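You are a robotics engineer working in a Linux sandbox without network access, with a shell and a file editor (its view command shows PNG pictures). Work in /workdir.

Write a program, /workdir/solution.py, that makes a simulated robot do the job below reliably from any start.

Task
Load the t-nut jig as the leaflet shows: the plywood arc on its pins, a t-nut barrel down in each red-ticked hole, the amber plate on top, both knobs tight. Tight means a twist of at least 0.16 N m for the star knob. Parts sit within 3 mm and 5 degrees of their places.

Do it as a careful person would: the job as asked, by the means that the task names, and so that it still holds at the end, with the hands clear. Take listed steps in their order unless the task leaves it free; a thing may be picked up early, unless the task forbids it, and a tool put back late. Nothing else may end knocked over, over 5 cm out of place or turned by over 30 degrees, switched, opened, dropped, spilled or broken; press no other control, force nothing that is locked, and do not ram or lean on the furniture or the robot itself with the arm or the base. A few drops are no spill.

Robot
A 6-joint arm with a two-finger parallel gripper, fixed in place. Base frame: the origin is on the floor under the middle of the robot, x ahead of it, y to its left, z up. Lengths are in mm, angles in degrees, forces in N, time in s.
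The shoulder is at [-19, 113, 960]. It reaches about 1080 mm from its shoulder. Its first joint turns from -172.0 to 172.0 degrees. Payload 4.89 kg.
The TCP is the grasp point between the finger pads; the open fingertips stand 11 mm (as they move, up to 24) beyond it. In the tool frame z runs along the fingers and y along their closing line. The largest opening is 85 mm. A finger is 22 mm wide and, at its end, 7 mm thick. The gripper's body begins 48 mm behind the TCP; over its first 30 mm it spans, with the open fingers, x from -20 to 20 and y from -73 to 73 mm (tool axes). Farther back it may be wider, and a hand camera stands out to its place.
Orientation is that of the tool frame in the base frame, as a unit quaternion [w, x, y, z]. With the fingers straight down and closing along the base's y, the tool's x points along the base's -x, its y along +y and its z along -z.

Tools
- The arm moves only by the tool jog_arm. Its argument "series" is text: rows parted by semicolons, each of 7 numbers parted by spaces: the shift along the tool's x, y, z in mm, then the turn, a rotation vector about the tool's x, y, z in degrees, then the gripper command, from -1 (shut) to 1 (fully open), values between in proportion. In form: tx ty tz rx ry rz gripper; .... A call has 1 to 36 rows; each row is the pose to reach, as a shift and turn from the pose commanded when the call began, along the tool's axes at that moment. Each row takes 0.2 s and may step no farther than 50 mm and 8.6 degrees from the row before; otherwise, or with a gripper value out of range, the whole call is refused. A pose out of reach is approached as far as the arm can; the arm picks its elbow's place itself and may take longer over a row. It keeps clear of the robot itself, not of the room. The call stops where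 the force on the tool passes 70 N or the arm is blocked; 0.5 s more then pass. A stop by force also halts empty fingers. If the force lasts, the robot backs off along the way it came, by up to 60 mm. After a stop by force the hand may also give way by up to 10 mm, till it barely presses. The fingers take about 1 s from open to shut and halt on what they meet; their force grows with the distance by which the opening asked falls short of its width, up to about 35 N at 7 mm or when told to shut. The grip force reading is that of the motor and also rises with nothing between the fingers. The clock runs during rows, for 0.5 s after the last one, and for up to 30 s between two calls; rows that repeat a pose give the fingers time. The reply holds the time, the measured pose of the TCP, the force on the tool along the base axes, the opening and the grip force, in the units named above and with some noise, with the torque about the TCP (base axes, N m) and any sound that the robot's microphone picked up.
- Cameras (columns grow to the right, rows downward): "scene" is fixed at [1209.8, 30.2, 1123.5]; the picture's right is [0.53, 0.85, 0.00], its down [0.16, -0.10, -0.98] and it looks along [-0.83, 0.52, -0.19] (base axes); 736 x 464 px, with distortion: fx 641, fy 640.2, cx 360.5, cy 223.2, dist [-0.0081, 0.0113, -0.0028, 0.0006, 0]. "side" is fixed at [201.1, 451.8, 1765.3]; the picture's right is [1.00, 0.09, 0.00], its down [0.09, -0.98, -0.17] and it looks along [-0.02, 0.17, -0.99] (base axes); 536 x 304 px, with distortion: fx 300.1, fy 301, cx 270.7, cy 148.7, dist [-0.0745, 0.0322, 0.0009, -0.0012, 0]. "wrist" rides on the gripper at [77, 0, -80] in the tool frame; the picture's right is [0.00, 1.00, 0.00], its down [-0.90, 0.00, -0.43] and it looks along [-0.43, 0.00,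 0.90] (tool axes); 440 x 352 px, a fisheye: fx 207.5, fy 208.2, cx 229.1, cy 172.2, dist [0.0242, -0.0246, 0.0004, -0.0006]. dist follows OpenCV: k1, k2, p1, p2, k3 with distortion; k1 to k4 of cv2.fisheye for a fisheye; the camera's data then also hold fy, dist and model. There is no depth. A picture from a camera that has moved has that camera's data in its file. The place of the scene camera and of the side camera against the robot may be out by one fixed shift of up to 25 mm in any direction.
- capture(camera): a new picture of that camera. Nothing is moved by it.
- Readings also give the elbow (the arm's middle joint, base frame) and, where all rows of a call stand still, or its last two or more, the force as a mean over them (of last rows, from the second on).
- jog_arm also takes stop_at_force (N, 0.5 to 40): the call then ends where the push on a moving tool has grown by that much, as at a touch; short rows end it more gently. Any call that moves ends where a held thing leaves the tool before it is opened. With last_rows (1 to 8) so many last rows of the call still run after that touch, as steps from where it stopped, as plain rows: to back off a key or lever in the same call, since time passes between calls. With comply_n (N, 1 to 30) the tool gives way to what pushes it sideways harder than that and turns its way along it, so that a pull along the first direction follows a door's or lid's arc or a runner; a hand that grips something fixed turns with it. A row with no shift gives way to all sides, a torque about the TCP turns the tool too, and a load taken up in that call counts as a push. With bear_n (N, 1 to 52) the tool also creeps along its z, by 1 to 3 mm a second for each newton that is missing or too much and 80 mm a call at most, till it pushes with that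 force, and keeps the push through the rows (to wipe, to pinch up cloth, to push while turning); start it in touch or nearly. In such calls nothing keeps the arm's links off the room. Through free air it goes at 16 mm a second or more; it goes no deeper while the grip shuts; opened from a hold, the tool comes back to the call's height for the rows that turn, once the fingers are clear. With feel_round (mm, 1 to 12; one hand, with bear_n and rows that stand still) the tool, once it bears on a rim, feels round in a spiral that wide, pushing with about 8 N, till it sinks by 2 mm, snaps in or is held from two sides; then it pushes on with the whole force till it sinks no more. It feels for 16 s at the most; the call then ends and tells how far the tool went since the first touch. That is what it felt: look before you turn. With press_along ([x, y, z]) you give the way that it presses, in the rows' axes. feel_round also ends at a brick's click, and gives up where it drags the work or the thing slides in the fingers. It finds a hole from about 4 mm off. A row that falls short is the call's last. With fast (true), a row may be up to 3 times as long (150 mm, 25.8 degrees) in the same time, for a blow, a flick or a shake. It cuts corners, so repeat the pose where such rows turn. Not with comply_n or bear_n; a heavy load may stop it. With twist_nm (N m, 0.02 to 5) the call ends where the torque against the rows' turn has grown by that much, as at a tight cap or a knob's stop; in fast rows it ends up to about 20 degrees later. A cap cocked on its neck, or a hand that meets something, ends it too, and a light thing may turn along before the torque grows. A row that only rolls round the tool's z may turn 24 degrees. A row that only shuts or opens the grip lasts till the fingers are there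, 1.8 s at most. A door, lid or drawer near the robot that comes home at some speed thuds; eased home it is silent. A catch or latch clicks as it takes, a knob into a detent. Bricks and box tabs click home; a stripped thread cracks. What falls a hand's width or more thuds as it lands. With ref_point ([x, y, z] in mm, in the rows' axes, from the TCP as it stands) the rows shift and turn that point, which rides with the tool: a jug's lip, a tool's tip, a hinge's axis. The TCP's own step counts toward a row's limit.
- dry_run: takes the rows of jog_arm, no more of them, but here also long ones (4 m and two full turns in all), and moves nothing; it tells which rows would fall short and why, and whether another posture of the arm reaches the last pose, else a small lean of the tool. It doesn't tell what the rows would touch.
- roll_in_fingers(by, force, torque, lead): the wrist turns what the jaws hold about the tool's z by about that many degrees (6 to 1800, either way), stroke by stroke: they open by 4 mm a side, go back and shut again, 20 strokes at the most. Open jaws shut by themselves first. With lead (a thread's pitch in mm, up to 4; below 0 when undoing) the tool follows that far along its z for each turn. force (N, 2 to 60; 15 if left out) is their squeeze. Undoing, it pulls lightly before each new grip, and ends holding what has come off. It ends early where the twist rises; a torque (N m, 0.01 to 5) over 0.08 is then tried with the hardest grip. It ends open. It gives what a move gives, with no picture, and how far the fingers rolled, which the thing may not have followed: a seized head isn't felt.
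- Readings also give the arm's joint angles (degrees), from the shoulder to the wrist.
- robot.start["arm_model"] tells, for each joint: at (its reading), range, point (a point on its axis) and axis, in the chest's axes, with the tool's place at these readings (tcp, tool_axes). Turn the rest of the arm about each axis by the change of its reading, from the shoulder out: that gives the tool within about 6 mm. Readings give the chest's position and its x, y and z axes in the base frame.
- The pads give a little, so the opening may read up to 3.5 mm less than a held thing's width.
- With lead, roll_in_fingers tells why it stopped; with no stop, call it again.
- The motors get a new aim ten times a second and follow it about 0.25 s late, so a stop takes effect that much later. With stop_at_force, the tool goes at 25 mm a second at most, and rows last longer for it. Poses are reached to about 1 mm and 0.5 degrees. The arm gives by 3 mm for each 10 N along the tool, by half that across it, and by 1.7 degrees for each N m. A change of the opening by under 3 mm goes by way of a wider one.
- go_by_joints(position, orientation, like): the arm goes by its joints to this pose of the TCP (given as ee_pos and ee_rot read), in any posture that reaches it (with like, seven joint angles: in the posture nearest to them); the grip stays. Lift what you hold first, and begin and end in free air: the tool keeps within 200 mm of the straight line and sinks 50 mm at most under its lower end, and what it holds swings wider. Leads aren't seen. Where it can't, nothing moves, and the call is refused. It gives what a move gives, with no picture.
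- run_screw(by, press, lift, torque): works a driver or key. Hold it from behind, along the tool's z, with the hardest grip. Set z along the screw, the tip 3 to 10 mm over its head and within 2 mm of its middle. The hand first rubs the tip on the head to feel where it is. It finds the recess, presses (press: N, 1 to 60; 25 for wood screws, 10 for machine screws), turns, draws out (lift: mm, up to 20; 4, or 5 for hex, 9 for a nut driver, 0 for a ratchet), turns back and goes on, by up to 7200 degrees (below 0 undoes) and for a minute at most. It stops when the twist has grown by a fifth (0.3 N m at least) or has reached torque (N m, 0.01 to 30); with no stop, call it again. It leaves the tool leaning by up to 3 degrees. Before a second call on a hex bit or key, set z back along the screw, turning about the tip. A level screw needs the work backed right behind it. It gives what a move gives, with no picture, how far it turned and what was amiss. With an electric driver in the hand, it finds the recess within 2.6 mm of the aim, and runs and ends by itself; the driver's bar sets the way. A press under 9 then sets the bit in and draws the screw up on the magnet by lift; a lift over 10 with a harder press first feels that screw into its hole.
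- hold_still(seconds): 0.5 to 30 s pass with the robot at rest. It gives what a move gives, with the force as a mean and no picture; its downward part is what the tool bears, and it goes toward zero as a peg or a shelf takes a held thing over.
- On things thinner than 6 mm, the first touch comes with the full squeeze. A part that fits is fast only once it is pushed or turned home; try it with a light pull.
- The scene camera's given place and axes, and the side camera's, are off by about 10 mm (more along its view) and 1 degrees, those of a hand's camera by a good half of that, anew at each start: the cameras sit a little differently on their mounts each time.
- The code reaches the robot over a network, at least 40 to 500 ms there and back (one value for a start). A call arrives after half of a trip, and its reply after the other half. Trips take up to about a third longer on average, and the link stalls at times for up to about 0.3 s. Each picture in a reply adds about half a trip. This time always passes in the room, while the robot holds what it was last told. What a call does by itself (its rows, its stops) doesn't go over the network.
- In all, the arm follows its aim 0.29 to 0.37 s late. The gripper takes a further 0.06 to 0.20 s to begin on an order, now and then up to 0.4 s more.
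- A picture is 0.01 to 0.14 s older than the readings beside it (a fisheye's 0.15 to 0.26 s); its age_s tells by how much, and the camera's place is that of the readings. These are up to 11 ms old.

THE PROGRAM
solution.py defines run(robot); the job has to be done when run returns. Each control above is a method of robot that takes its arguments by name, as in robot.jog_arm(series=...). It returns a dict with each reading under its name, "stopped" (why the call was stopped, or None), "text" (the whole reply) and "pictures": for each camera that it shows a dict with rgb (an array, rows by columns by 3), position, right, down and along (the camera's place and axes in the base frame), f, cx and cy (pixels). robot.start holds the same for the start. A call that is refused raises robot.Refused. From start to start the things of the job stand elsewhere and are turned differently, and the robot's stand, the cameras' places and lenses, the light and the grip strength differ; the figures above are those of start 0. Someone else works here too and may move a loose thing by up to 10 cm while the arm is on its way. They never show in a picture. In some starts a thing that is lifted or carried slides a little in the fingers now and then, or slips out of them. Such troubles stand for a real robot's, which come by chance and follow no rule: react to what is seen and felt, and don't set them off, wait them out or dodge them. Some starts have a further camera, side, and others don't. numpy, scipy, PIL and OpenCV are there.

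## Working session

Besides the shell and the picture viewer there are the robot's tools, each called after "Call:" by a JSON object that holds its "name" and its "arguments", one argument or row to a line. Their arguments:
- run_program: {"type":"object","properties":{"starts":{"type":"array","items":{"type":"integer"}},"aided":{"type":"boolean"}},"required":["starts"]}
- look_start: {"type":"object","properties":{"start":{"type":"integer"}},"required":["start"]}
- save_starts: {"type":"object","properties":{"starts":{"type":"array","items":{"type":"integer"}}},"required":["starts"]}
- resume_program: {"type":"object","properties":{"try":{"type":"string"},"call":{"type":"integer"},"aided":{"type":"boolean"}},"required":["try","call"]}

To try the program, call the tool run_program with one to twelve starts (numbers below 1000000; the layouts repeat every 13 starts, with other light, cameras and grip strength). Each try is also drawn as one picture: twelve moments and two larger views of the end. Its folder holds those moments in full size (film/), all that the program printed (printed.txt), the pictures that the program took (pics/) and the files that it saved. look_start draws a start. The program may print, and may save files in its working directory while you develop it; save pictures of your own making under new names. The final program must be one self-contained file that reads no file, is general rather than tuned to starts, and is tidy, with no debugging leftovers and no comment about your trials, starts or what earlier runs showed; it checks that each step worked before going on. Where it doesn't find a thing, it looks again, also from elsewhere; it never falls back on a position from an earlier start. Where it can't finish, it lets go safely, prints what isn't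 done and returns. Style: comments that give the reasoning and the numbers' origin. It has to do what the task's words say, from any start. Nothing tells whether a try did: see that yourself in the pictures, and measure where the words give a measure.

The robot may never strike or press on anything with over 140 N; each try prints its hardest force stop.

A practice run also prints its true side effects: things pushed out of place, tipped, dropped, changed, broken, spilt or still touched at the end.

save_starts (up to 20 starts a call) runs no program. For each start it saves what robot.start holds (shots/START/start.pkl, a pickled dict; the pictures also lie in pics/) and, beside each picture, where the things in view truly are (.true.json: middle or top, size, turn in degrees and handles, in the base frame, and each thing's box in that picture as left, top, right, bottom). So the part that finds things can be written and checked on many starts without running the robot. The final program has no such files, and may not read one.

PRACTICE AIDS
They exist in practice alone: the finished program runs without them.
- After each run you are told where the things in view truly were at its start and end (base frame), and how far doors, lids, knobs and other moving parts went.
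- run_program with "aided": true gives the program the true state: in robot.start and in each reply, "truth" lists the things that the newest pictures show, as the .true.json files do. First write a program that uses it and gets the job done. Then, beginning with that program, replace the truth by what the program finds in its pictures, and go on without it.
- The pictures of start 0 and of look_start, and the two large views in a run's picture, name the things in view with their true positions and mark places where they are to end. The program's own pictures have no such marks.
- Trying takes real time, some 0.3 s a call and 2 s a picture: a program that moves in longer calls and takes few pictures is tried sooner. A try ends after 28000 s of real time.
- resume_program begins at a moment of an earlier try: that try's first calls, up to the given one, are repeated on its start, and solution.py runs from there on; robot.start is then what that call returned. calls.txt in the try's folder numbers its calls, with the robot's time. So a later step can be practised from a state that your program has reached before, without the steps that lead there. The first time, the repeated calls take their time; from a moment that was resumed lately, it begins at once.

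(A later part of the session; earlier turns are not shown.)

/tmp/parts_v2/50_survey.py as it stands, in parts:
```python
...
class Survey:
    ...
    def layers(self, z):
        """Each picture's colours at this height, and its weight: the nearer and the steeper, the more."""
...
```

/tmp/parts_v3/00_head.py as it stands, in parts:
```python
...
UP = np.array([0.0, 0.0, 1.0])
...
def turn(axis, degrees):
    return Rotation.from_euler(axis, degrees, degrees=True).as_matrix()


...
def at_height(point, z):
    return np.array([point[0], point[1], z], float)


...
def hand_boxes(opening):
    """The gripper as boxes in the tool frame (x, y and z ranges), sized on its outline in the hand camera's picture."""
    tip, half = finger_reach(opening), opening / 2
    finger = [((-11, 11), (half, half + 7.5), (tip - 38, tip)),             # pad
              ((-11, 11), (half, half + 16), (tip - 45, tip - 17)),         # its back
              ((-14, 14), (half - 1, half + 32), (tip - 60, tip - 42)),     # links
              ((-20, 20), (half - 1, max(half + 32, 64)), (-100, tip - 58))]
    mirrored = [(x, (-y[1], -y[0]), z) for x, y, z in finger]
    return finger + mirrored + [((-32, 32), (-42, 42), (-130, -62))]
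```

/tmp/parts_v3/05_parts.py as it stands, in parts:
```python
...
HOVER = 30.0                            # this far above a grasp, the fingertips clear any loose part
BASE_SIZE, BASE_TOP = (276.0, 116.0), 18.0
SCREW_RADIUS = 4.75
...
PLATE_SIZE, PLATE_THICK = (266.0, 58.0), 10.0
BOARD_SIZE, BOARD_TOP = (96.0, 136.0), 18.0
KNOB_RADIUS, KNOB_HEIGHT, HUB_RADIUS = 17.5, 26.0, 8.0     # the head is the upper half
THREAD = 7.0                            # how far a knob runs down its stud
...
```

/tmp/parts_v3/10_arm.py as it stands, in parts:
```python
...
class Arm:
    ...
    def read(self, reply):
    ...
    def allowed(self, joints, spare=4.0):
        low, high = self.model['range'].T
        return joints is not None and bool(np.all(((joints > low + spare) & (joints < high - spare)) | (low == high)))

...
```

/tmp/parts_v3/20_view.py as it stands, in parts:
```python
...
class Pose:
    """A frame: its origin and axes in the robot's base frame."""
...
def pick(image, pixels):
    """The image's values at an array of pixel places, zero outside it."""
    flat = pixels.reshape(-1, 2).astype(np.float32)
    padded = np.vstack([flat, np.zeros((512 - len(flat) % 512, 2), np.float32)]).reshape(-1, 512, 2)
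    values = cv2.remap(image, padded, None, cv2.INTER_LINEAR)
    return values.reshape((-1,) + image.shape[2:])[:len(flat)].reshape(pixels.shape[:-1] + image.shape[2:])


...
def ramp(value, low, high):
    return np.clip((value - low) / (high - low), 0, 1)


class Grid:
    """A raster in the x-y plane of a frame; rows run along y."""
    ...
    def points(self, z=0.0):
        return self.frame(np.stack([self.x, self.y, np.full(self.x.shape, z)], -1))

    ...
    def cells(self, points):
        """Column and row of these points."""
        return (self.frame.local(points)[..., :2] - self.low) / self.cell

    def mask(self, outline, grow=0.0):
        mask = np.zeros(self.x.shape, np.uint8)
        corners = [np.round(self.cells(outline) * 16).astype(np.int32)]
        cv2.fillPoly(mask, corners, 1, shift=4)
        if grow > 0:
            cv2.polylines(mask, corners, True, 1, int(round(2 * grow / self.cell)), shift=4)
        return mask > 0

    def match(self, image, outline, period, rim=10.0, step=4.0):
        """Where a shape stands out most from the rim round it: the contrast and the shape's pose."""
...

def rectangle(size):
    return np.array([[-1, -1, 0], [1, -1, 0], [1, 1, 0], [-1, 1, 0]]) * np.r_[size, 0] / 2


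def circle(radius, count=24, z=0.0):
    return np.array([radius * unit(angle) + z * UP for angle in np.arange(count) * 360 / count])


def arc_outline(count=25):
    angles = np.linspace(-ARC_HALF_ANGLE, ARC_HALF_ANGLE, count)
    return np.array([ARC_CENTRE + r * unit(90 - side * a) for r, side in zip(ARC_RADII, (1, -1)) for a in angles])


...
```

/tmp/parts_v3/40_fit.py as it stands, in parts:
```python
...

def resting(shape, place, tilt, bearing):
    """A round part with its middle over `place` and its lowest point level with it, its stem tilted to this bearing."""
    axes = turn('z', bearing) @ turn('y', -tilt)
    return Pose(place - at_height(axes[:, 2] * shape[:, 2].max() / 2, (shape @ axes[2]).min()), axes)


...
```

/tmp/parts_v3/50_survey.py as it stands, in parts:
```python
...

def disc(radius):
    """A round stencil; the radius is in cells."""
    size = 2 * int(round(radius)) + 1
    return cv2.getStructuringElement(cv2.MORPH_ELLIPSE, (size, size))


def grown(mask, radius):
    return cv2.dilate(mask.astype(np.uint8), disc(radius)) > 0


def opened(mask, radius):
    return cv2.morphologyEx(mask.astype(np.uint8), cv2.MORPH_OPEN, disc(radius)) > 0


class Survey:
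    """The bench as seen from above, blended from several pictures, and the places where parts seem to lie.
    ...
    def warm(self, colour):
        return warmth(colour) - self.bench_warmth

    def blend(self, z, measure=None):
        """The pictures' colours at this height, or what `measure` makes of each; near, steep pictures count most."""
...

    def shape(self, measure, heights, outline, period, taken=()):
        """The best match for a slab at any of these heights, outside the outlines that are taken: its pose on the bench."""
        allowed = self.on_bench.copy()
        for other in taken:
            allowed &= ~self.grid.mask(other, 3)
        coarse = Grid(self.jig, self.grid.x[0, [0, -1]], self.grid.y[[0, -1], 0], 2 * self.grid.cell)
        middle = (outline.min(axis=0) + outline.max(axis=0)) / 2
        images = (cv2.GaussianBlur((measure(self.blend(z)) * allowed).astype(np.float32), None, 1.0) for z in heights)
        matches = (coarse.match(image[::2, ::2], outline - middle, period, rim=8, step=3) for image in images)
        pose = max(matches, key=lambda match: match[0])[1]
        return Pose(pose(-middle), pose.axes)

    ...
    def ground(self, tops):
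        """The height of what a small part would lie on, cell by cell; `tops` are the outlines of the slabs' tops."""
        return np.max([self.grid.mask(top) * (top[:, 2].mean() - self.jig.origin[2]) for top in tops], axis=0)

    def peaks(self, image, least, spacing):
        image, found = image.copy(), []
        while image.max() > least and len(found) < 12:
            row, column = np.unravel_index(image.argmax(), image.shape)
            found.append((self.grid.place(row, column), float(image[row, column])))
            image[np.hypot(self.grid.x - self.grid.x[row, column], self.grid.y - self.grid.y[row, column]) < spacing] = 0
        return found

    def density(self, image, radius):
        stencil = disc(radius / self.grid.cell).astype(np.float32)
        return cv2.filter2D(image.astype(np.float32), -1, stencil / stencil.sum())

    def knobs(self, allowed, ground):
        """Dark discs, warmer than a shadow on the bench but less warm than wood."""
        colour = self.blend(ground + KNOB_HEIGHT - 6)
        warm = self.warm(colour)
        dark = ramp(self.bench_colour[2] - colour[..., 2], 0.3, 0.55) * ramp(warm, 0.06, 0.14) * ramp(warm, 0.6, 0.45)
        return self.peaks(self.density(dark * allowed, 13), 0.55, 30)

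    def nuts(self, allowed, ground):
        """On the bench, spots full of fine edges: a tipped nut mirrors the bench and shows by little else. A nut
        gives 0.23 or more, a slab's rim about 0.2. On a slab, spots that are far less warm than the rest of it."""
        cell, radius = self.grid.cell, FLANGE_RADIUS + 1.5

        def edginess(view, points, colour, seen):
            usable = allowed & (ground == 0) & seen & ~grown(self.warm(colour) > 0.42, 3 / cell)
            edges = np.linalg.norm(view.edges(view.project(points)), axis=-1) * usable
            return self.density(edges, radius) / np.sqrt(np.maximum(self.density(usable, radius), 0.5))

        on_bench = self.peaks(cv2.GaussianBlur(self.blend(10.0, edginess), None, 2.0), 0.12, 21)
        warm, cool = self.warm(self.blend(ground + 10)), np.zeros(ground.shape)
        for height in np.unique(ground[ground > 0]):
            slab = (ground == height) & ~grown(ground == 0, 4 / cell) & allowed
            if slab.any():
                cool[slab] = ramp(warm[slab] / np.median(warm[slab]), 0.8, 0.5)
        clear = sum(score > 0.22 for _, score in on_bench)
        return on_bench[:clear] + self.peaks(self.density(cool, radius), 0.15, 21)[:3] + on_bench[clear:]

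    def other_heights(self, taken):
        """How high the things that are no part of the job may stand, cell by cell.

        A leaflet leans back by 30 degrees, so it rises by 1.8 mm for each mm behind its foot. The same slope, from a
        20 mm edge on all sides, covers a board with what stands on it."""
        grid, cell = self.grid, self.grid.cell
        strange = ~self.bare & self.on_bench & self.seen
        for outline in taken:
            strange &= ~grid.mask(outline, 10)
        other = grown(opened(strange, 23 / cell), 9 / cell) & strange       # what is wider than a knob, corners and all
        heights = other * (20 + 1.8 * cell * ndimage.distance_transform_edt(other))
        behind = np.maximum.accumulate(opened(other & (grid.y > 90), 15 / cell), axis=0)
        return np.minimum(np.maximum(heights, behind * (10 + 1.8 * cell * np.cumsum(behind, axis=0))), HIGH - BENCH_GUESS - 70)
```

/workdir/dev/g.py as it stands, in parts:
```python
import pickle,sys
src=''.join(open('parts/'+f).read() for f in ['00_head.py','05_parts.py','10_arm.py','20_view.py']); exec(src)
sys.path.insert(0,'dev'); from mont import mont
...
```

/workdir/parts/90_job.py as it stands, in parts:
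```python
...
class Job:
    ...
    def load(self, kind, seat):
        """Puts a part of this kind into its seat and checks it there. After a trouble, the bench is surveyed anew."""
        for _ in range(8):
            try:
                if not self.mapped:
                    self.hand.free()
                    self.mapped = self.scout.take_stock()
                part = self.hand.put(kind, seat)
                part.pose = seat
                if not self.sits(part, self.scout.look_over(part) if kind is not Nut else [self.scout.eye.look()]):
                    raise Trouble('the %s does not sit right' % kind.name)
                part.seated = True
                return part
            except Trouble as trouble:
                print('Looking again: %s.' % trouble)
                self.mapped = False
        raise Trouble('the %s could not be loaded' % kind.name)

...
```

```bash
cd /workdir; grep -l "TEXT" runs/01[1-6]*/trace.txt | while read f; do echo "== $f"; grep -n "TEXT" $f | grep -v "dev drop" | cut -c1-230 | head -5; done 2>/dev/null | head -90
```

```text
== runs/013_start0/trace.txt
187:   TEXT t: 278.7 | ee_pos: [146.9, 774.6, 836.6] | ee_rot: [-0.001, -0.002, 1.0, -0.004] | contact_force: [-0.1, -0.3, -0.3] | ft_torque: [-0.02, -0.04, -0.01] | gripper_width: 0.0 | finger_force: 26.5 | joint angles: [73.7, 4
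== runs/013_start1/trace.txt
190:   TEXT t: 314.7 | ee_pos: [527.5, 422.4, 837.1] | ee_rot: [-0.001, 0.842, -0.539, -0.002] | contact_force: [-0.4, 0.2, 0.2] | ft_torque: [0.02, 0.03, 0.01] | gripper_width: 0.0 | finger_force: 26.4 | joint angles: [29.8, 30.0
657:    TEXT t: 890.9 | ee_pos: [508.3, 332.3, 799.4] | ee_rot: [0.23, -0.261, 0.936, 0.049] | contact_force: [-0.6, 0.5, 1.0] | ft_torque: [-0.05, -0.03, -0.03] | gripper_width: 0.0 | finger_force: 30.6 | joint angles: [21.3, 28.
== runs/014_start26/trace.txt
823:   TEXT t: 1303.8 | ee_pos: [33.7, 772.9, 829.1] | ee_rot: [0.004, -0.596, 0.803, -0.004] | contact_force: [0.6, -0.5, -0.5] | mean force: [0.12, 0.13, 0.07] | ft_torque: [-0.01, -0.02, 0.02] | gripper_width: 52.0 | finger_for
898:   TEXT t: 1565.1 | ee_pos: [265.3, 773.3, 830.0] | ee_rot: [0.004, -0.465, 0.885, -0.013] | contact_force: [0.8, 0.7, 0.0] | mean force: [-0.28, -0.11, 0.0] | ft_torque: [0.02, -0.02, 0.0] | gripper_width: 51.4 | finger_force
== runs/014_start28/trace.txt
545:   TEXT t: 793.6 | ee_pos: [233.6, 823.4, 830.6] | ee_rot: [0.006, -0.538, 0.843, -0.011] | contact_force: [0.6, 0.1, -0.4] | mean force: [0.06, 0.01, -0.11] | ft_torque: [0.07, 0.01, -0.01] | gripper_width: 50.6 | finger_forc
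== runs/014_start30/trace.txt
564:   TEXT t: 861.7 | ee_pos: [699.5, -464.9, 832.0] | ee_rot: [-0.002, 0.425, 0.905, 0.005] | contact_force: [-0.6, 0.2, -0.1] | mean force: [-0.15, 0.12, -0.04] | ft_torque: [0.0, 0.02, -0.01] | gripper_width: 50.3 | finger_for
609:   TEXT t: 1079.4 | ee_pos: [535.7, -628.6, 830.6] | ee_rot: [-0.005, 0.566, 0.824, -0.006] | contact_force: [-0.5, -0.1, 0.3] | mean force: [0.11, 0.01, -0.13] | ft_torque: [0.02, 0.02, 0.0] | gripper_width: 50.7 | finger_for
== runs/014_start31/trace.txt
543:   TEXT t: 826.5 | ee_pos: [516.3, -773.1, 832.6] | ee_rot: [-0.002, 0.584, 0.812, -0.006] | contact_force: [-0.6, 0.6, -0.1] | mean force: [0.14, 0.15, -0.07] | ft_torque: [-0.04, 0.01, -0.02] | gripper_width: 51.7 | finger_f
587:   TEXT t: 1029.6 | ee_pos: [283.9, -773.3, 833.1] | ee_rot: [0.004, 0.659, 0.752, 0.003] | contact_force: [0.3, 0.1, -0.2] | mean force: [0.22, -0.24, 0.06] | ft_torque: [0.03, 0.01, 0.01] | gripper_width: 49.8 | finger_force
== runs/014_start32/trace.txt
553:   TEXT t: 857.2 | ee_pos: [233.9, 773.0, 832.2] | ee_rot: [-0.001, -0.594, 0.804, -0.001] | contact_force: [0.3, -0.1, -0.2] | mean force: [-0.01, -0.11, 0.18] | ft_torque: [0.03, 0.02, 0.0] | gripper_width: 51.7 | finger_for
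630:   TEXT t: 1132.3 | ee_pos: [466.2, 772.9, 831.0] | ee_rot: [0.001, -0.388, 0.922, 0.001] | contact_force: [-0.6, -0.2, 1.0] | mean force: [-0.04, 0.26, -0.18] | ft_torque: [0.01, 0.02, -0.01] | gripper_width: 50.6 | finger_fo
== runs/014_start35/trace.txt
509:    TEXT t: 588.0 | ee_pos: [271.4, 723.5, 841.3] | ee_rot: [0.003, 0.003, 1.0, -0.002] | contact_force: [0.6, -0.9, -0.8] | ft_torque: [0.02, 0.02, 0.02] | gripper_width: 7.6 | finger_force: 1.0 | joint angles: [63.6, 44.0, 0
== runs/014_start36/trace.txt
681:   TEXT t: 1023.2 | ee_pos: [133.4, 773.0, 833.0] | ee_rot: [0.007, -0.554, 0.832, -0.011] | contact_force: [-0.7, -0.2, 0.0] | mean force: [0.25, 0.09, 0.09] | ft_torque: [-0.01, 0.0, 0.0] | gripper_width: 50.9 | finger_force
758:   TEXT t: 1287.1 | ee_pos: [365.6, 773.5, 829.3] | ee_rot: [0.003, -0.454, 0.891, -0.01] | contact_force: [0.4, -0.6, -0.7] | mean force: [-0.08, -0.03, 0.25] | ft_torque: [0.03, 0.0, 0.01] | gripper_width: 50.3 | finger_forc
== runs/015_start27/trace.txt
1152:    TEXT t: 1721.5 | ee_pos: [641.2, 522.9, 830.8] | ee_rot: [0.008, -0.163, 0.986, -0.007] | contact_force: [0.5, 0.6, -0.7] | mean force: [0.08, 0.27, 0.11] | ft_torque: [0.01, 0.0, -0.01] | gripper_width: 50.8 | finger_for
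1221:    TEXT t: 1967.2 | ee_pos: [805.2, 358.2, 831.8] | ee_rot: [0.0, -0.048, 0.999, 0.007] | contact_force: [-1.0, -0.4, 0.0] | mean force: [0.16, -0.22, 0.02] | ft_torque: [0.03, 0.01, -0.01] | gripper_width: 52.1 | finger_for
== runs/015_start28/trace.txt
540:    TEXT t: 744.4 | ee_pos: [234.0, 823.0, 831.0] | ee_rot: [-0.007, -0.583, 0.812, -0.004] | contact_force: [-0.1, 0.2, 0.3] | mean force: [0.08, -0.05, 0.2] | ft_torque: [0.0, 0.03, 0.0] | gripper_width: 50.4 | finger_force:
609:    TEXT t: 986.3 | ee_pos: [465.6, 822.8, 830.2] | ee_rot: [0.016, -0.407, 0.913, 0.002] | contact_force: [1.2, -0.2, 0.9] | mean force: [-0.03, 0.15, 0.09] | ft_torque: [0.01, 0.06, -0.02] | gripper_width: 50.4 | finger_forc
== runs/015_start29/trace.txt
631:    TEXT t: 1057.9 | ee_pos: [823.1, 166.0, 830.3] | ee_rot: [-0.001, 0.109, 0.994, -0.005] | contact_force: [-0.5, -0.4, -0.6] | mean force: [0.14, -0.06, 0.07] | ft_torque: [0.01, -0.03, 0.0] | gripper_width: 51.7 | finger_f
672:    TEXT t: 1269.0 | ee_pos: [823.2, -66.0, 832.6] | ee_rot: [-0.001, 0.055, 0.998, -0.004] | contact_force: [0.3, -0.2, -0.4] | mean force: [-0.03, 0.11, 0.05] | ft_torque: [0.02, 0.04, 0.0] | gripper_width: 50.7 | finger_for
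== runs/015_start33/trace.txt
499:    TEXT t: 746.9 | ee_pos: [84.1, 773.4, 830.4] | ee_rot: [-0.003, -0.659, 0.752, -0.003] | contact_force: [-0.3, 0.2, -0.6] | mean force: [-0.1, 0.07, -0.08] | ft_torque: [-0.01, 0.03, 0.0] | gripper_width: 51.0 | finger_for
541:    TEXT t: 955.9 | ee_pos: [315.7, 773.1, 829.8] | ee_rot: [0.008, -0.422, 0.906, -0.005] | contact_force: [0.0, 0.8, -0.6] | mean force: [0.24, 0.19, -0.17] | ft_torque: [0.03, -0.02, 0.02] | gripper_width: 51.4 | finger_for
== runs/015_start34/trace.txt
509:    TEXT t: 737.5 | ee_pos: [605.8, 416.5, 829.7] | ee_rot: [-0.006, -0.302, 0.953, -0.003] | contact_force: [-0.1, 1.1, -0.3] | mean force: [0.04, 0.05, 0.15] | ft_torque: [0.0, 0.0, -0.01] | gripper_width: 50.5 | finger_forc
551:    TEXT t: 942.5 | ee_pos: [770.5, 252.7, 832.9] | ee_rot: [-0.001, 0.025, 1.0, -0.006] | contact_force: [0.0, 0.4, 0.5] | mean force: [-0.2, -0.05, -0.15] | ft_torque: [0.01, 0.01, 0.01] | gripper_width: 50.4 | finger_force:
== runs/015_start35/trace.txt
544:    TEXT t: 749.8 | ee_pos: [183.8, 723.1, 832.9] | ee_rot: [0.005, -0.611, 0.792, -0.002] | contact_force: [0.3, -0.2, 0.2] | mean force: [0.06, 0.2, -0.1] | ft_torque: [0.0, -0.03, -0.04] | gripper_width: 50.3 | finger_force
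586:    TEXT t: 953.7 | ee_pos: [415.9, 723.1, 832.0] | ee_rot: [-0.003, -0.457, 0.889, -0.004] | contact_force: [-0.1, -0.6, 0.5] | mean force: [0.09, 0.12, -0.16] | ft_torque: [0.0, -0.01, 0.01] | gripper_width: 51.2 | finger_fo
== runs/015_start37/trace.txt
257:     TEXT t: 676.6 | ee_pos: [615.6, 417.4, 830.0] | ee_rot: [0.003, 0.888, -0.459, -0.003] | contact_force: [0.7, -1.8, -0.2] | ft_torque: [0.1, 0.08, 0.0] | gripper_width: 0.0 | finger_force: 16.8 | joint angles: [25.9, 37.8
1780:    TEXT t: 3282.5 | ee_pos: [605.4, 487.3, 831.1] | ee_rot: [-0.001, -0.233, 0.973, -0.01] | contact_force: [0.5, -0.4, 0.3] | mean force: [0.02, 0.04, -0.08] | ft_torque: [0.01, 0.03, -0.01] | gripper_width: 50.9 | finger_f
1821:    TEXT t: 3492.5 | ee_pos: [769.7, 323.2, 832.6] | ee_rot: [-0.003, -0.097, 0.995, -0.004] | contact_force: [-0.4, -0.6, -0.8] | mean force: [-0.08, -0.06, 0.03] | ft_torque: [-0.02, 0.04, -0.01] | gripper_width: 51.3 | fin
== runs/015_start38/trace.txt
510:    TEXT t: 807.7 | ee_pos: [233.5, 773.0, 832.9] | ee_rot: [0.007, -0.482, 0.876, -0.012] | contact_force: [-0.3, 0.4, 0.1] | mean force: [-0.12, -0.16, 0.04] | ft_torque: [0.0, 0.02, -0.02] | gripper_width: 50.2 | finger_for
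579:    TEXT t: 1074.0 | ee_pos: [466.2, 773.0, 832.5] | ee_rot: [-0.008, -0.392, 0.92, 0.001] | contact_force: [-0.3, -0.5, 0.0] | mean force: [-0.13, 0.04, -0.13] | ft_torque: [-0.01, -0.05, 0.02] | gripper_width: 51.7 | finger_
== runs/016_start16/trace.txt
884:      TEXT t: 1612.4 | ee_pos: [670.8, 38.6, 799.5] | ee_rot: [0.18, 0.002, 0.984, -0.001] | contact_force: [0.4, 0.0, 0.0] | ft_torque: [-0.01, 0.02, 0.02] | gripper_width: 0.0 | finger_force: 27.8 | joint angles: [-10.5, 30.
== runs/016_start17/trace.txt
791:      TEXT t: 1411.8 | ee_pos: [636.6, -517.5, 835.3] | ee_rot: [-0.001, 0.367, 0.93, 0.002] | contact_force: [0.2, -1.3, -0.8] | ft_torque: [0.06, -0.07, -0.01] | gripper_width: 0.2 | finger_force: 19.5 | joint angles: [-51.9
1750:    TEXT t: 3281.7 | ee_pos: [699.3, -464.5, 830.5] | ee_rot: [0.0, 0.495, 0.869, 0.003] | contact_force: [-0.1, -0.4, -0.1] | mean force: [-0.18, -0.23, 0.01] | ft_torque: [0.02, 0.0, -0.03] | gripper_width: 51.3 | finger_fo
1793:    TEXT t: 3497.8 | ee_pos: [535.5, -628.2, 831.6] | ee_rot: [-0.001, 0.513, 0.858, -0.004] | contact_force: [0.4, 0.0, -0.4] | mean force: [-0.11, 0.0, -0.01] | ft_torque: [0.02, 0.03, -0.01] | gripper_width: 50.9 | finger_
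== runs/016_start19/trace.txt
834:     TEXT t: 1089.0 | ee_pos: [319.9, 767.5, 844.7] | ee_rot: [0.003, 0.0, 1.0, 0.007] | contact_force: [0.8, -0.9, 0.3] | ft_torque: [0.02, -0.02, 0.01] | gripper_width: 20.4 | finger_force: 0.7 | joint angles: [61.8, 50.9, 0
1099:    TEXT t: 1652.3 | ee_pos: [233.4, 772.7, 833.7] | ee_rot: [0.01, -0.52, 0.854, -0.003] | contact_force: [0.0, 0.1, -0.2] | mean force: [-0.01, 0.24, -0.04] | ft_torque: [-0.01, 0.0, 0.01] | gripper_width: 50.9 | finger_for
1168:    TEXT t: 1903.0 | ee_pos: [466.4, 773.2, 831.9] | ee_rot: [-0.009, -0.411, 0.911, 0.005] | contact_force: [0.3, 0.5, -0.5] | mean force: [-0.03, -0.12, -0.02] | ft_torque: [0.01, 0.01, 0.02] | gripper_width: 50.3 | finger_
== runs/016_start27/trace.txt
331:    TEXT t: 525.8 | ee_pos: [554.9, 423.3, 782.8] | ee_rot: [0.002, 0.133, 0.991, -0.001] | contact_force: [-0.9, -0.3, -0.1] | ft_torque: [0.01, -0.04, -0.01] | gripper_width: 20.9 | finger_force: 1.1 | joint angles: [28.7, 3
```

```bash
cd /workdir; for d in runs/01[2456]_*; do echo "$d: $(grep -h 'Looking again\|Not fin' $d/printed.txt | sed 's/Looking again: //' | cut -c1-70 | tr '\n' '|' | cut -c1-260)"; done
```

```text
runs/012_start14: 
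runs/012_start15: 
runs/012_start16: 
runs/012_start17: 
runs/012_start18: 
runs/012_start19: 
runs/012_start20: 
runs/012_start21: 
runs/012_start22: 
runs/012_start23: 
runs/012_start24: 
runs/012_start25: 
runs/014_start26: the t-nut is no longer where it was.|
runs/014_start27: the t-nut is no longer where it was.|
runs/014_start28: the hand has no room or no reach there.|the hand has no room or no reach there.|the hand has no room or no reach there.|the hand has no room or no reach there.|the hand has no room or no reach there.|the hand has no room or no reach there.|the hand has no room
runs/014_start29: the plywood arc is no longer where it was.|
runs/014_start30: 
runs/014_start31: 
runs/014_start32: 
runs/014_start33: the fingers met something beside the t-nut.|
runs/014_start34: the t-nut is no longer where it was.|
runs/014_start35: the held thing left the tool.|no amber plate can be taken.|no amber plate can be taken.|no amber plate can be taken.|no amber plate can be taken.|no amber plate can be taken.|no amber plate can be taken.|no amber plate can be taken.|
runs/014_start36: the hand has no room or no reach there.|
runs/014_start37: 
runs/015_start27: the t-nut does not come upright.|
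runs/015_start28: 
runs/015_start29: the t-nut is not where it was measured.|
runs/015_start33: 
runs/015_start34: 
runs/015_start35: 
runs/015_start37: the held thing left the tool.|the t-nut is not where it was measured.|the t-nut does not come upright.|the t-nut does not come upright.|
runs/015_start38: 
runs/016_start14: dev drop.|the plywood arc has slid in the fingers.|the fingers met something beside the plywood arc.|dev drop.|dev drop.|the fingers did not close on the t-nut.|the fingers met something beside the t-nut.|the fingers find no room at the t-nut.|the fingers find
runs/016_start15: dev drop.|the plywood arc has slid in the fingers.|dev drop.|dev drop.|the fingers met something beside the t-nut.|dev drop.|the fingers did not close on the star knob.|the fingers did not close on the star knob.|the fingers did not close on the star knob.|the
runs/016_start16: dev drop.|dev drop.|dev drop.|the t-nut is not where it was measured.|the held thing left the tool.|the t-nut is not where it was measured.|dev drop.|the amber plate is not where it was measured.|the amber plate is not where it was measured.|the amber plate is
runs/016_start17: dev drop.|dev drop.|dev drop.|the held thing left the tool.|the fingers met something beside the t-nut.|dev drop.|the amber plate is not where it was measured.|the amber plate is not where it was measured.|dev drop.|the fingers did not close on the star knob.|
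runs/016_start18: dev drop.|the t-nut is not where it was measured.|dev drop.|the fingers find no room at the t-nut.|the fingers find no room at the t-nut.|the fingers find no room at the t-nut.|the fingers find no room at the t-nut.|the fingers find no room at the t-nut.|the f
runs/016_start19: dev drop.|the t-nut is not where it was measured.|dev drop.|the held thing left the tool.|dev drop.|
runs/016_start20: the t-nut is not where it was measured.|dev drop.|the t-nut is not where it was measured.|the t-nut does not go into its seat.|dev drop.|the t-nut does not go into its seat.|the t-nut does not go into its seat.|the t-nut does not go into its seat.|the t-nut ha
runs/016_start27: dev drop.|the arm fell short of its aim.|the held thing left the tool.|dev drop.|dev drop.|the fingers find no room at the t-nut.|the fingers find no room at the t-nut.|the fingers find no room at the t-nut.|the t-nut is not where it was measured.|the t-nut is
```

```bash
cd /workdir; python3 - <<'EOF'
import re
def sub(f,a,b,n=1):
    s=open('parts/'+f).read(); assert s.count(a)>=1,(f,a); open('parts/'+f,'w').write(s.replace(a,b) if n==0 else s.replace(a,b,n))
sub('05_parts.py','(276.0, 116.0)','(280.0, 120.0)')
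sub('00_head.py','''    finger = [((-11, 11), (half, half + 7.5), (tip - 38, tip)),             # pad
              ((-11, 11), (half, half + 16), (tip - 45, tip - 17)),         # its back
              ((-14, 14), (half - 1, half + 32), (tip - 60, tip - 42)),     # links
              ((-20, 20), (half - 1, max(half + 32, 64)), (-100, tip - 58))]
''','''    taper = ((0, 8.2), (2, 10.5), (6, 13.4), (11, 16.5))        # from so far behind the tip on, a finger is so thick
    finger = [((-11, 11), (half, half + thick), (tip - 45, tip - behind)) for behind, thick in taper]
    finger += [((-14, 14), (half - 1, half + 32), (tip - 60, tip - 42)),        # its links
               ((-20, 20), (half - 1, max(half + 32, 64)), (-100, tip - 58))]
''')

s=open('parts/40_fit.py').read()
s=s[:s.index('def resting(')]+'''class Ground:
    """What a small part can come to lie on. For each cell of a raster: the topmost surface's number and its height
    over the bench. `tops` are the outlines of the flat surfaces, each covering those before it."""

    def __init__(self, grid, tops):
        self.grid, self.floor = grid, grid.frame.origin[2]
        self.layers, self.heights, cells = np.zeros(grid.x.shape, int), np.zeros(grid.x.shape, np.float32), grid.points()
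        for layer, top in enumerate(tops, 1):
            inside = grid.mask(top)
            plane = np.linalg.lstsq(np.c_[top[:, :2], np.ones(len(top))], top[:, 2] - self.floor, rcond=None)[0]
            self.layers[inside], self.heights[inside] = layer, cells[inside][:, :2] @ plane[:2] + plane[2]
        # Outlines are known to 3 mm. A part that only touches a wall must not be taken to lie on it.
        self.firm = cv2.erode(self.heights, disc(3 / grid.cell))

    def near(self, place, radius):
        return self.heights[self.grid.mask(place + circle(radius))]

    def lifts(self, points, shifts):
        """For each level shift of a body with these points, how far it must rise to rest on the ground."""
        return (pick(self.firm, self.grid.cells(points + shifts[:, None])) + self.floor - points[:, 2]).max(axis=1)


def resting(shape, place, tilt, bearing):
    """A round part with its middle over `place` and its lowest point level with it, its stem tilted to this bearing."""
    axes = turn('z', bearing) @ turn('y', -tilt)
    return Pose(place - at_height(axes[:, 2] * shape[:, 2].max() / 2, (shape @ axes[2]).min()), axes)


def fit_resting(views, shape, tilts, scores, place, ground, uneven):
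    """The pose of a round part within 10 mm of a place on the bench, and its score.

    On level ground it rests at one of its tilts. On uneven ground it may lean on something, or stand on a stud."""
    offsets = np.arange(-10, 10.1, 1.25)
    flat, trials = np.array([(x, y, 0) for x in offsets for y in offsets if np.hypot(x, y) <= 10]), []
    for tilt in set(tilts) | set((20, 40, 85, 115, 150) if uneven else ()):
        for bearing in range(0, 360, 15) if tilt % 180 else [0]:
            pose = resting(shape, place, tilt, bearing)
            shifts = flat + np.outer(ground.lifts(pose(shape), flat), UP)
            if uneven and not tilt:
                shifts = np.vstack([shifts + lift * UP for lift in (0, THREAD / 2, THREAD)])
            found = scores(views, pose, shifts)
            x, y, z = shifts[found.argmax()]
            trials.append((found.max(), np.array([x, y, bearing / 8, z, tilt / 8])))    # 8 degrees weigh like a mm
    fits, count = [], 5 if uneven else 3
    for _, start in sorted(trials, key=lambda trial: -trial[0])[:count + 2]:
        def pose_of(free):
            x, y, bearing, z, tilt = start + np.r_[np.clip(free, -3, 3), np.zeros(5 - count)]
            return resting(shape, place + [x, y, z], 8 * tilt, 8 * bearing)

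        options = {'initial_simplex': 0.7 * np.eye(count + 1, count, -1), 'xatol': 0.05, 'fatol': 0.05, 'maxfev': 200}
        best = minimize(lambda free: -scores(views, pose_of(free), np.zeros((1, 3)))[0], np.zeros(count),
                        method='Nelder-Mead', options=options)
        fits.append((pose_of(best.x), -best.fun))
    return max(fits, key=lambda fit: fit[1])
'''
open('parts/40_fit.py','w').write(s)

# survey
sub('50_survey.py','''def disc(radius):
    """A round stencil; the radius is in cells."""
    size = 2 * int(round(radius)) + 1
    return cv2.getStructuringElement(cv2.MORPH_ELLIPSE, (size, size))


def grown(mask, radius):
    return cv2.dilate(mask.astype(np.uint8), disc(radius)) > 0


def opened(mask, radius):
    return cv2.morphologyEx(mask.astype(np.uint8), cv2.MORPH_OPEN, disc(radius)) > 0


''','')
sub('20_view.py','''def rectangle(size):''','''def disc(radius):
    """A round stencil; the radius is in cells."""
    size = 2 * int(round(radius)) + 1
    return cv2.getStructuringElement(cv2.MORPH_ELLIPSE, (size, size))


def grown(mask, radius):
    return cv2.dilate(mask.astype(np.uint8), disc(radius)) > 0


def opened(mask, radius):
    return cv2.morphologyEx(mask.astype(np.uint8), cv2.MORPH_OPEN, disc(radius)) > 0


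def rectangle(size):''')
s=open('parts/50_survey.py').read()
a=s.index('    def shape(self'); b=s.index('    def peaks(')
s=s[:a]+'''    def outside(self, outlines):
        return ~np.any([self.grid.mask(outline, 3) for outline in outlines], axis=0)

    def shape(self, measure, heights, outline, period, weights):
        """The best match for a slab at any of these heights, as its pose on the bench; cells count by their weights."""
        coarse = Grid(self.jig, self.grid.x[0, [0, -1]], self.grid.y[[0, -1], 0], 2 * self.grid.cell)
        middle = (outline.min(axis=0) + outline.max(axis=0)) / 2
        images = (cv2.GaussianBlur((measure(self.blend(z)) * weights).astype(np.float32), None, 1.0) for z in heights)
        matches = (coarse.match(image[::2, ::2], outline - middle, period, rim=8, step=3) for image in images)
        pose = max(matches, key=lambda match: match[0])[1]
        return Pose(pose(-middle), pose.axes)

    def arc(self, heights, weights):
        """The arc is the one part that is both warm and much lighter than the bench."""
        def measure(colour):
            return ramp(self.warm(colour), 0.2, 0.4) * ramp((colour - self.bench_colour).mean(axis=-1), 0.05, 0.25)

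        return self.shape(measure, heights, arc_outline(), 360, weights)

    def plate(self, heights, weights, woods):
        """The plate is warm on the bench. Over wood, whose outlines are given, it is the yellower."""
        def measure(colour):
            yellowness = (colour - self.bench_colour) @ [0, 1, -1]
            return np.where(self.outside(woods), ramp(self.warm(colour), 0.12, 0.35), ramp(yellowness, 0.38, 0.48))

        return self.shape(measure, heights, rectangle(PLATE_SIZE), 180, weights)

    def board(self, taken):
        """The wooden board beside the jig."""
        weights = self.on_bench & self.outside(taken)
        return self.shape(lambda colour: ramp(self.warm(colour), 0.12, 0.35), [10], rectangle(BOARD_SIZE), 180, weights)

'''+s[b:]
s=s.replace("colour = self.blend(ground + KNOB_HEIGHT - 6)","colour = self.blend(ground.heights + KNOB_HEIGHT - 6)")
s=s.replace("usable = allowed & (ground == 0) & seen","usable = allowed & (ground.layers == 0) & seen")
a=s.index("        warm, cool = self.warm(self.blend(ground + 10))"); b=s.index('    def other_heights(')
s=s[:a]+'''        warm, cool = self.warm(self.blend(ground.heights + 10)), np.zeros(allowed.shape)
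        inner = allowed & ~grown(ground.layers == 0, 4 / cell)
        for layer in np.unique(ground.layers[inner]):
            slab = inner & (ground.layers == layer)
            cool[slab] = ramp(warm[slab] / np.median(warm[slab]), 0.8, 0.5)
        clear = sum(score > 0.22 for _, score in on_bench)
        return on_bench[:clear] + self.peaks(self.density(cool, radius), 0.12, 18)[:6] + on_bench[clear:]

'''+s[b:]
open('parts/50_survey.py','w').write(s)
EOF
cat dev/f2.py | head -60; cat /tmp/s.py
```

```text
# offline: run take_stock's candidate search on logged survey pictures. f2.py out run[:k] ...  (k = which survey)
exec(open('/workdir/dev/base.py').read())
ims=[]
for d in sys.argv[2:]:
    d,_,k=d.partition(':'); k=int(k or 0)
    L=load(d); jig=level(*L[-1]['state']['jig']); E=[e for e in L if e['tag'].endswith(('survey','take_stock'))][8*k:8*k+8]; V=[view_of(e) for e in E]
    T=list({tuple(t['centre']):t for e in E for t in e['truth']}.values())
    def near(p,n): return min(apart(p,t['centre']) for t in T if n in t['name'])
    t0=time.time(); S=Survey(V,jig); base=jig(rectangle(BASE_SIZE)+BASE_TOP*UP)
    HS=[10,30,50] if k else [10]; arc=Arc(S.arc(HS)); plate=Plate(S.plate(HS,[base,arc.top],[])); taken=[base,arc.top,plate.top]
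    board=S.board(taken); bo=board(rectangle(BOARD_SIZE))
    H=S.other_heights(taken+[bo]); allowed=S.on_bench&~grown(H>0,5)&(S.grid.x<480); G=S.ground(taken+[bo+18*UP])
    for p in jig(np.vstack([SCREWS,PINS,STUDS])): allowed&=~S.grid.mask(p+circle(7))
    K=S.knobs(allowed,G)
    for k,_ in K[:2]: allowed&=~S.grid.mask(k+circle(27))
    N=S.nuts(allowed,G)
    print(d[-7:],'%.1fs arc e%.0f plate e%.0f'%(time.time()-t0,near(arc.middle,'arc'),near(plate.middle,'amber')),'K',' '.join('%.2f/%.0f'%(s,near(p,'knob')) for p,s in K),'N',' '.join('%.2f/%.0f'%(s,near(p,'long')) for p,s in N))
    im=srgb(S.blend(G+10.))
    for o in taken+[bo]: cv2.polylines(im,[np.round(S.grid.cells(o)).astype(np.int32)],True,(0,255,0))
    for p,s in K: cv2.circle(im,tuple(np.round(S.grid.cells(p)).astype(int)),14,(255,255,255),1)
    for i,(p,s) in enumerate(N): cv2.circle(im,tuple(np.round(S.grid.cells(p)).astype(int)),10,(0,0,255) if i<6 else (0,255,255),1)
    ims.append(im[::-1])
mont(ims,sys.argv[1],3,0.85)
import glob,re,numpy as np,collections
D=collections.defaultdict(list)
for f in sorted(glob.glob('runs/01[56]*/trace.txt')):
    L=[l for l in open(f) if '< locate' in l or '< measure' in l]
    for a,b in zip(L,L[1:]):
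        if '< locate' in a and '< measure' in b:
            m=re.search(r'locate (\w+) (\w+)@\[(.*?)\]/(\d+) s([\d.]+).*TRUE \[(.*?)\].*tilt (\d+)',a)
            if not m: continue
            p=np.array(m[3].split(),float); t=np.array(m[6].split(','),float); ok=np.linalg.norm(p-t)<4
            cls=(m[2],'true' if ok else 'false',('tilt%d'%(round(int(m[7])/60)*60) if m[2] in('Nut','Knob') else 'flat' if int(m[7])<2 else 'tilted') if ok else '', 'high' if ok and t[2]>757 else '')
            D[cls].append(float(m[5]))
for k in sorted(D): v=np.sort(D[k]); print(k,len(v),'min',v[:4],'med',np.median(v),'max',v[-4:])
```

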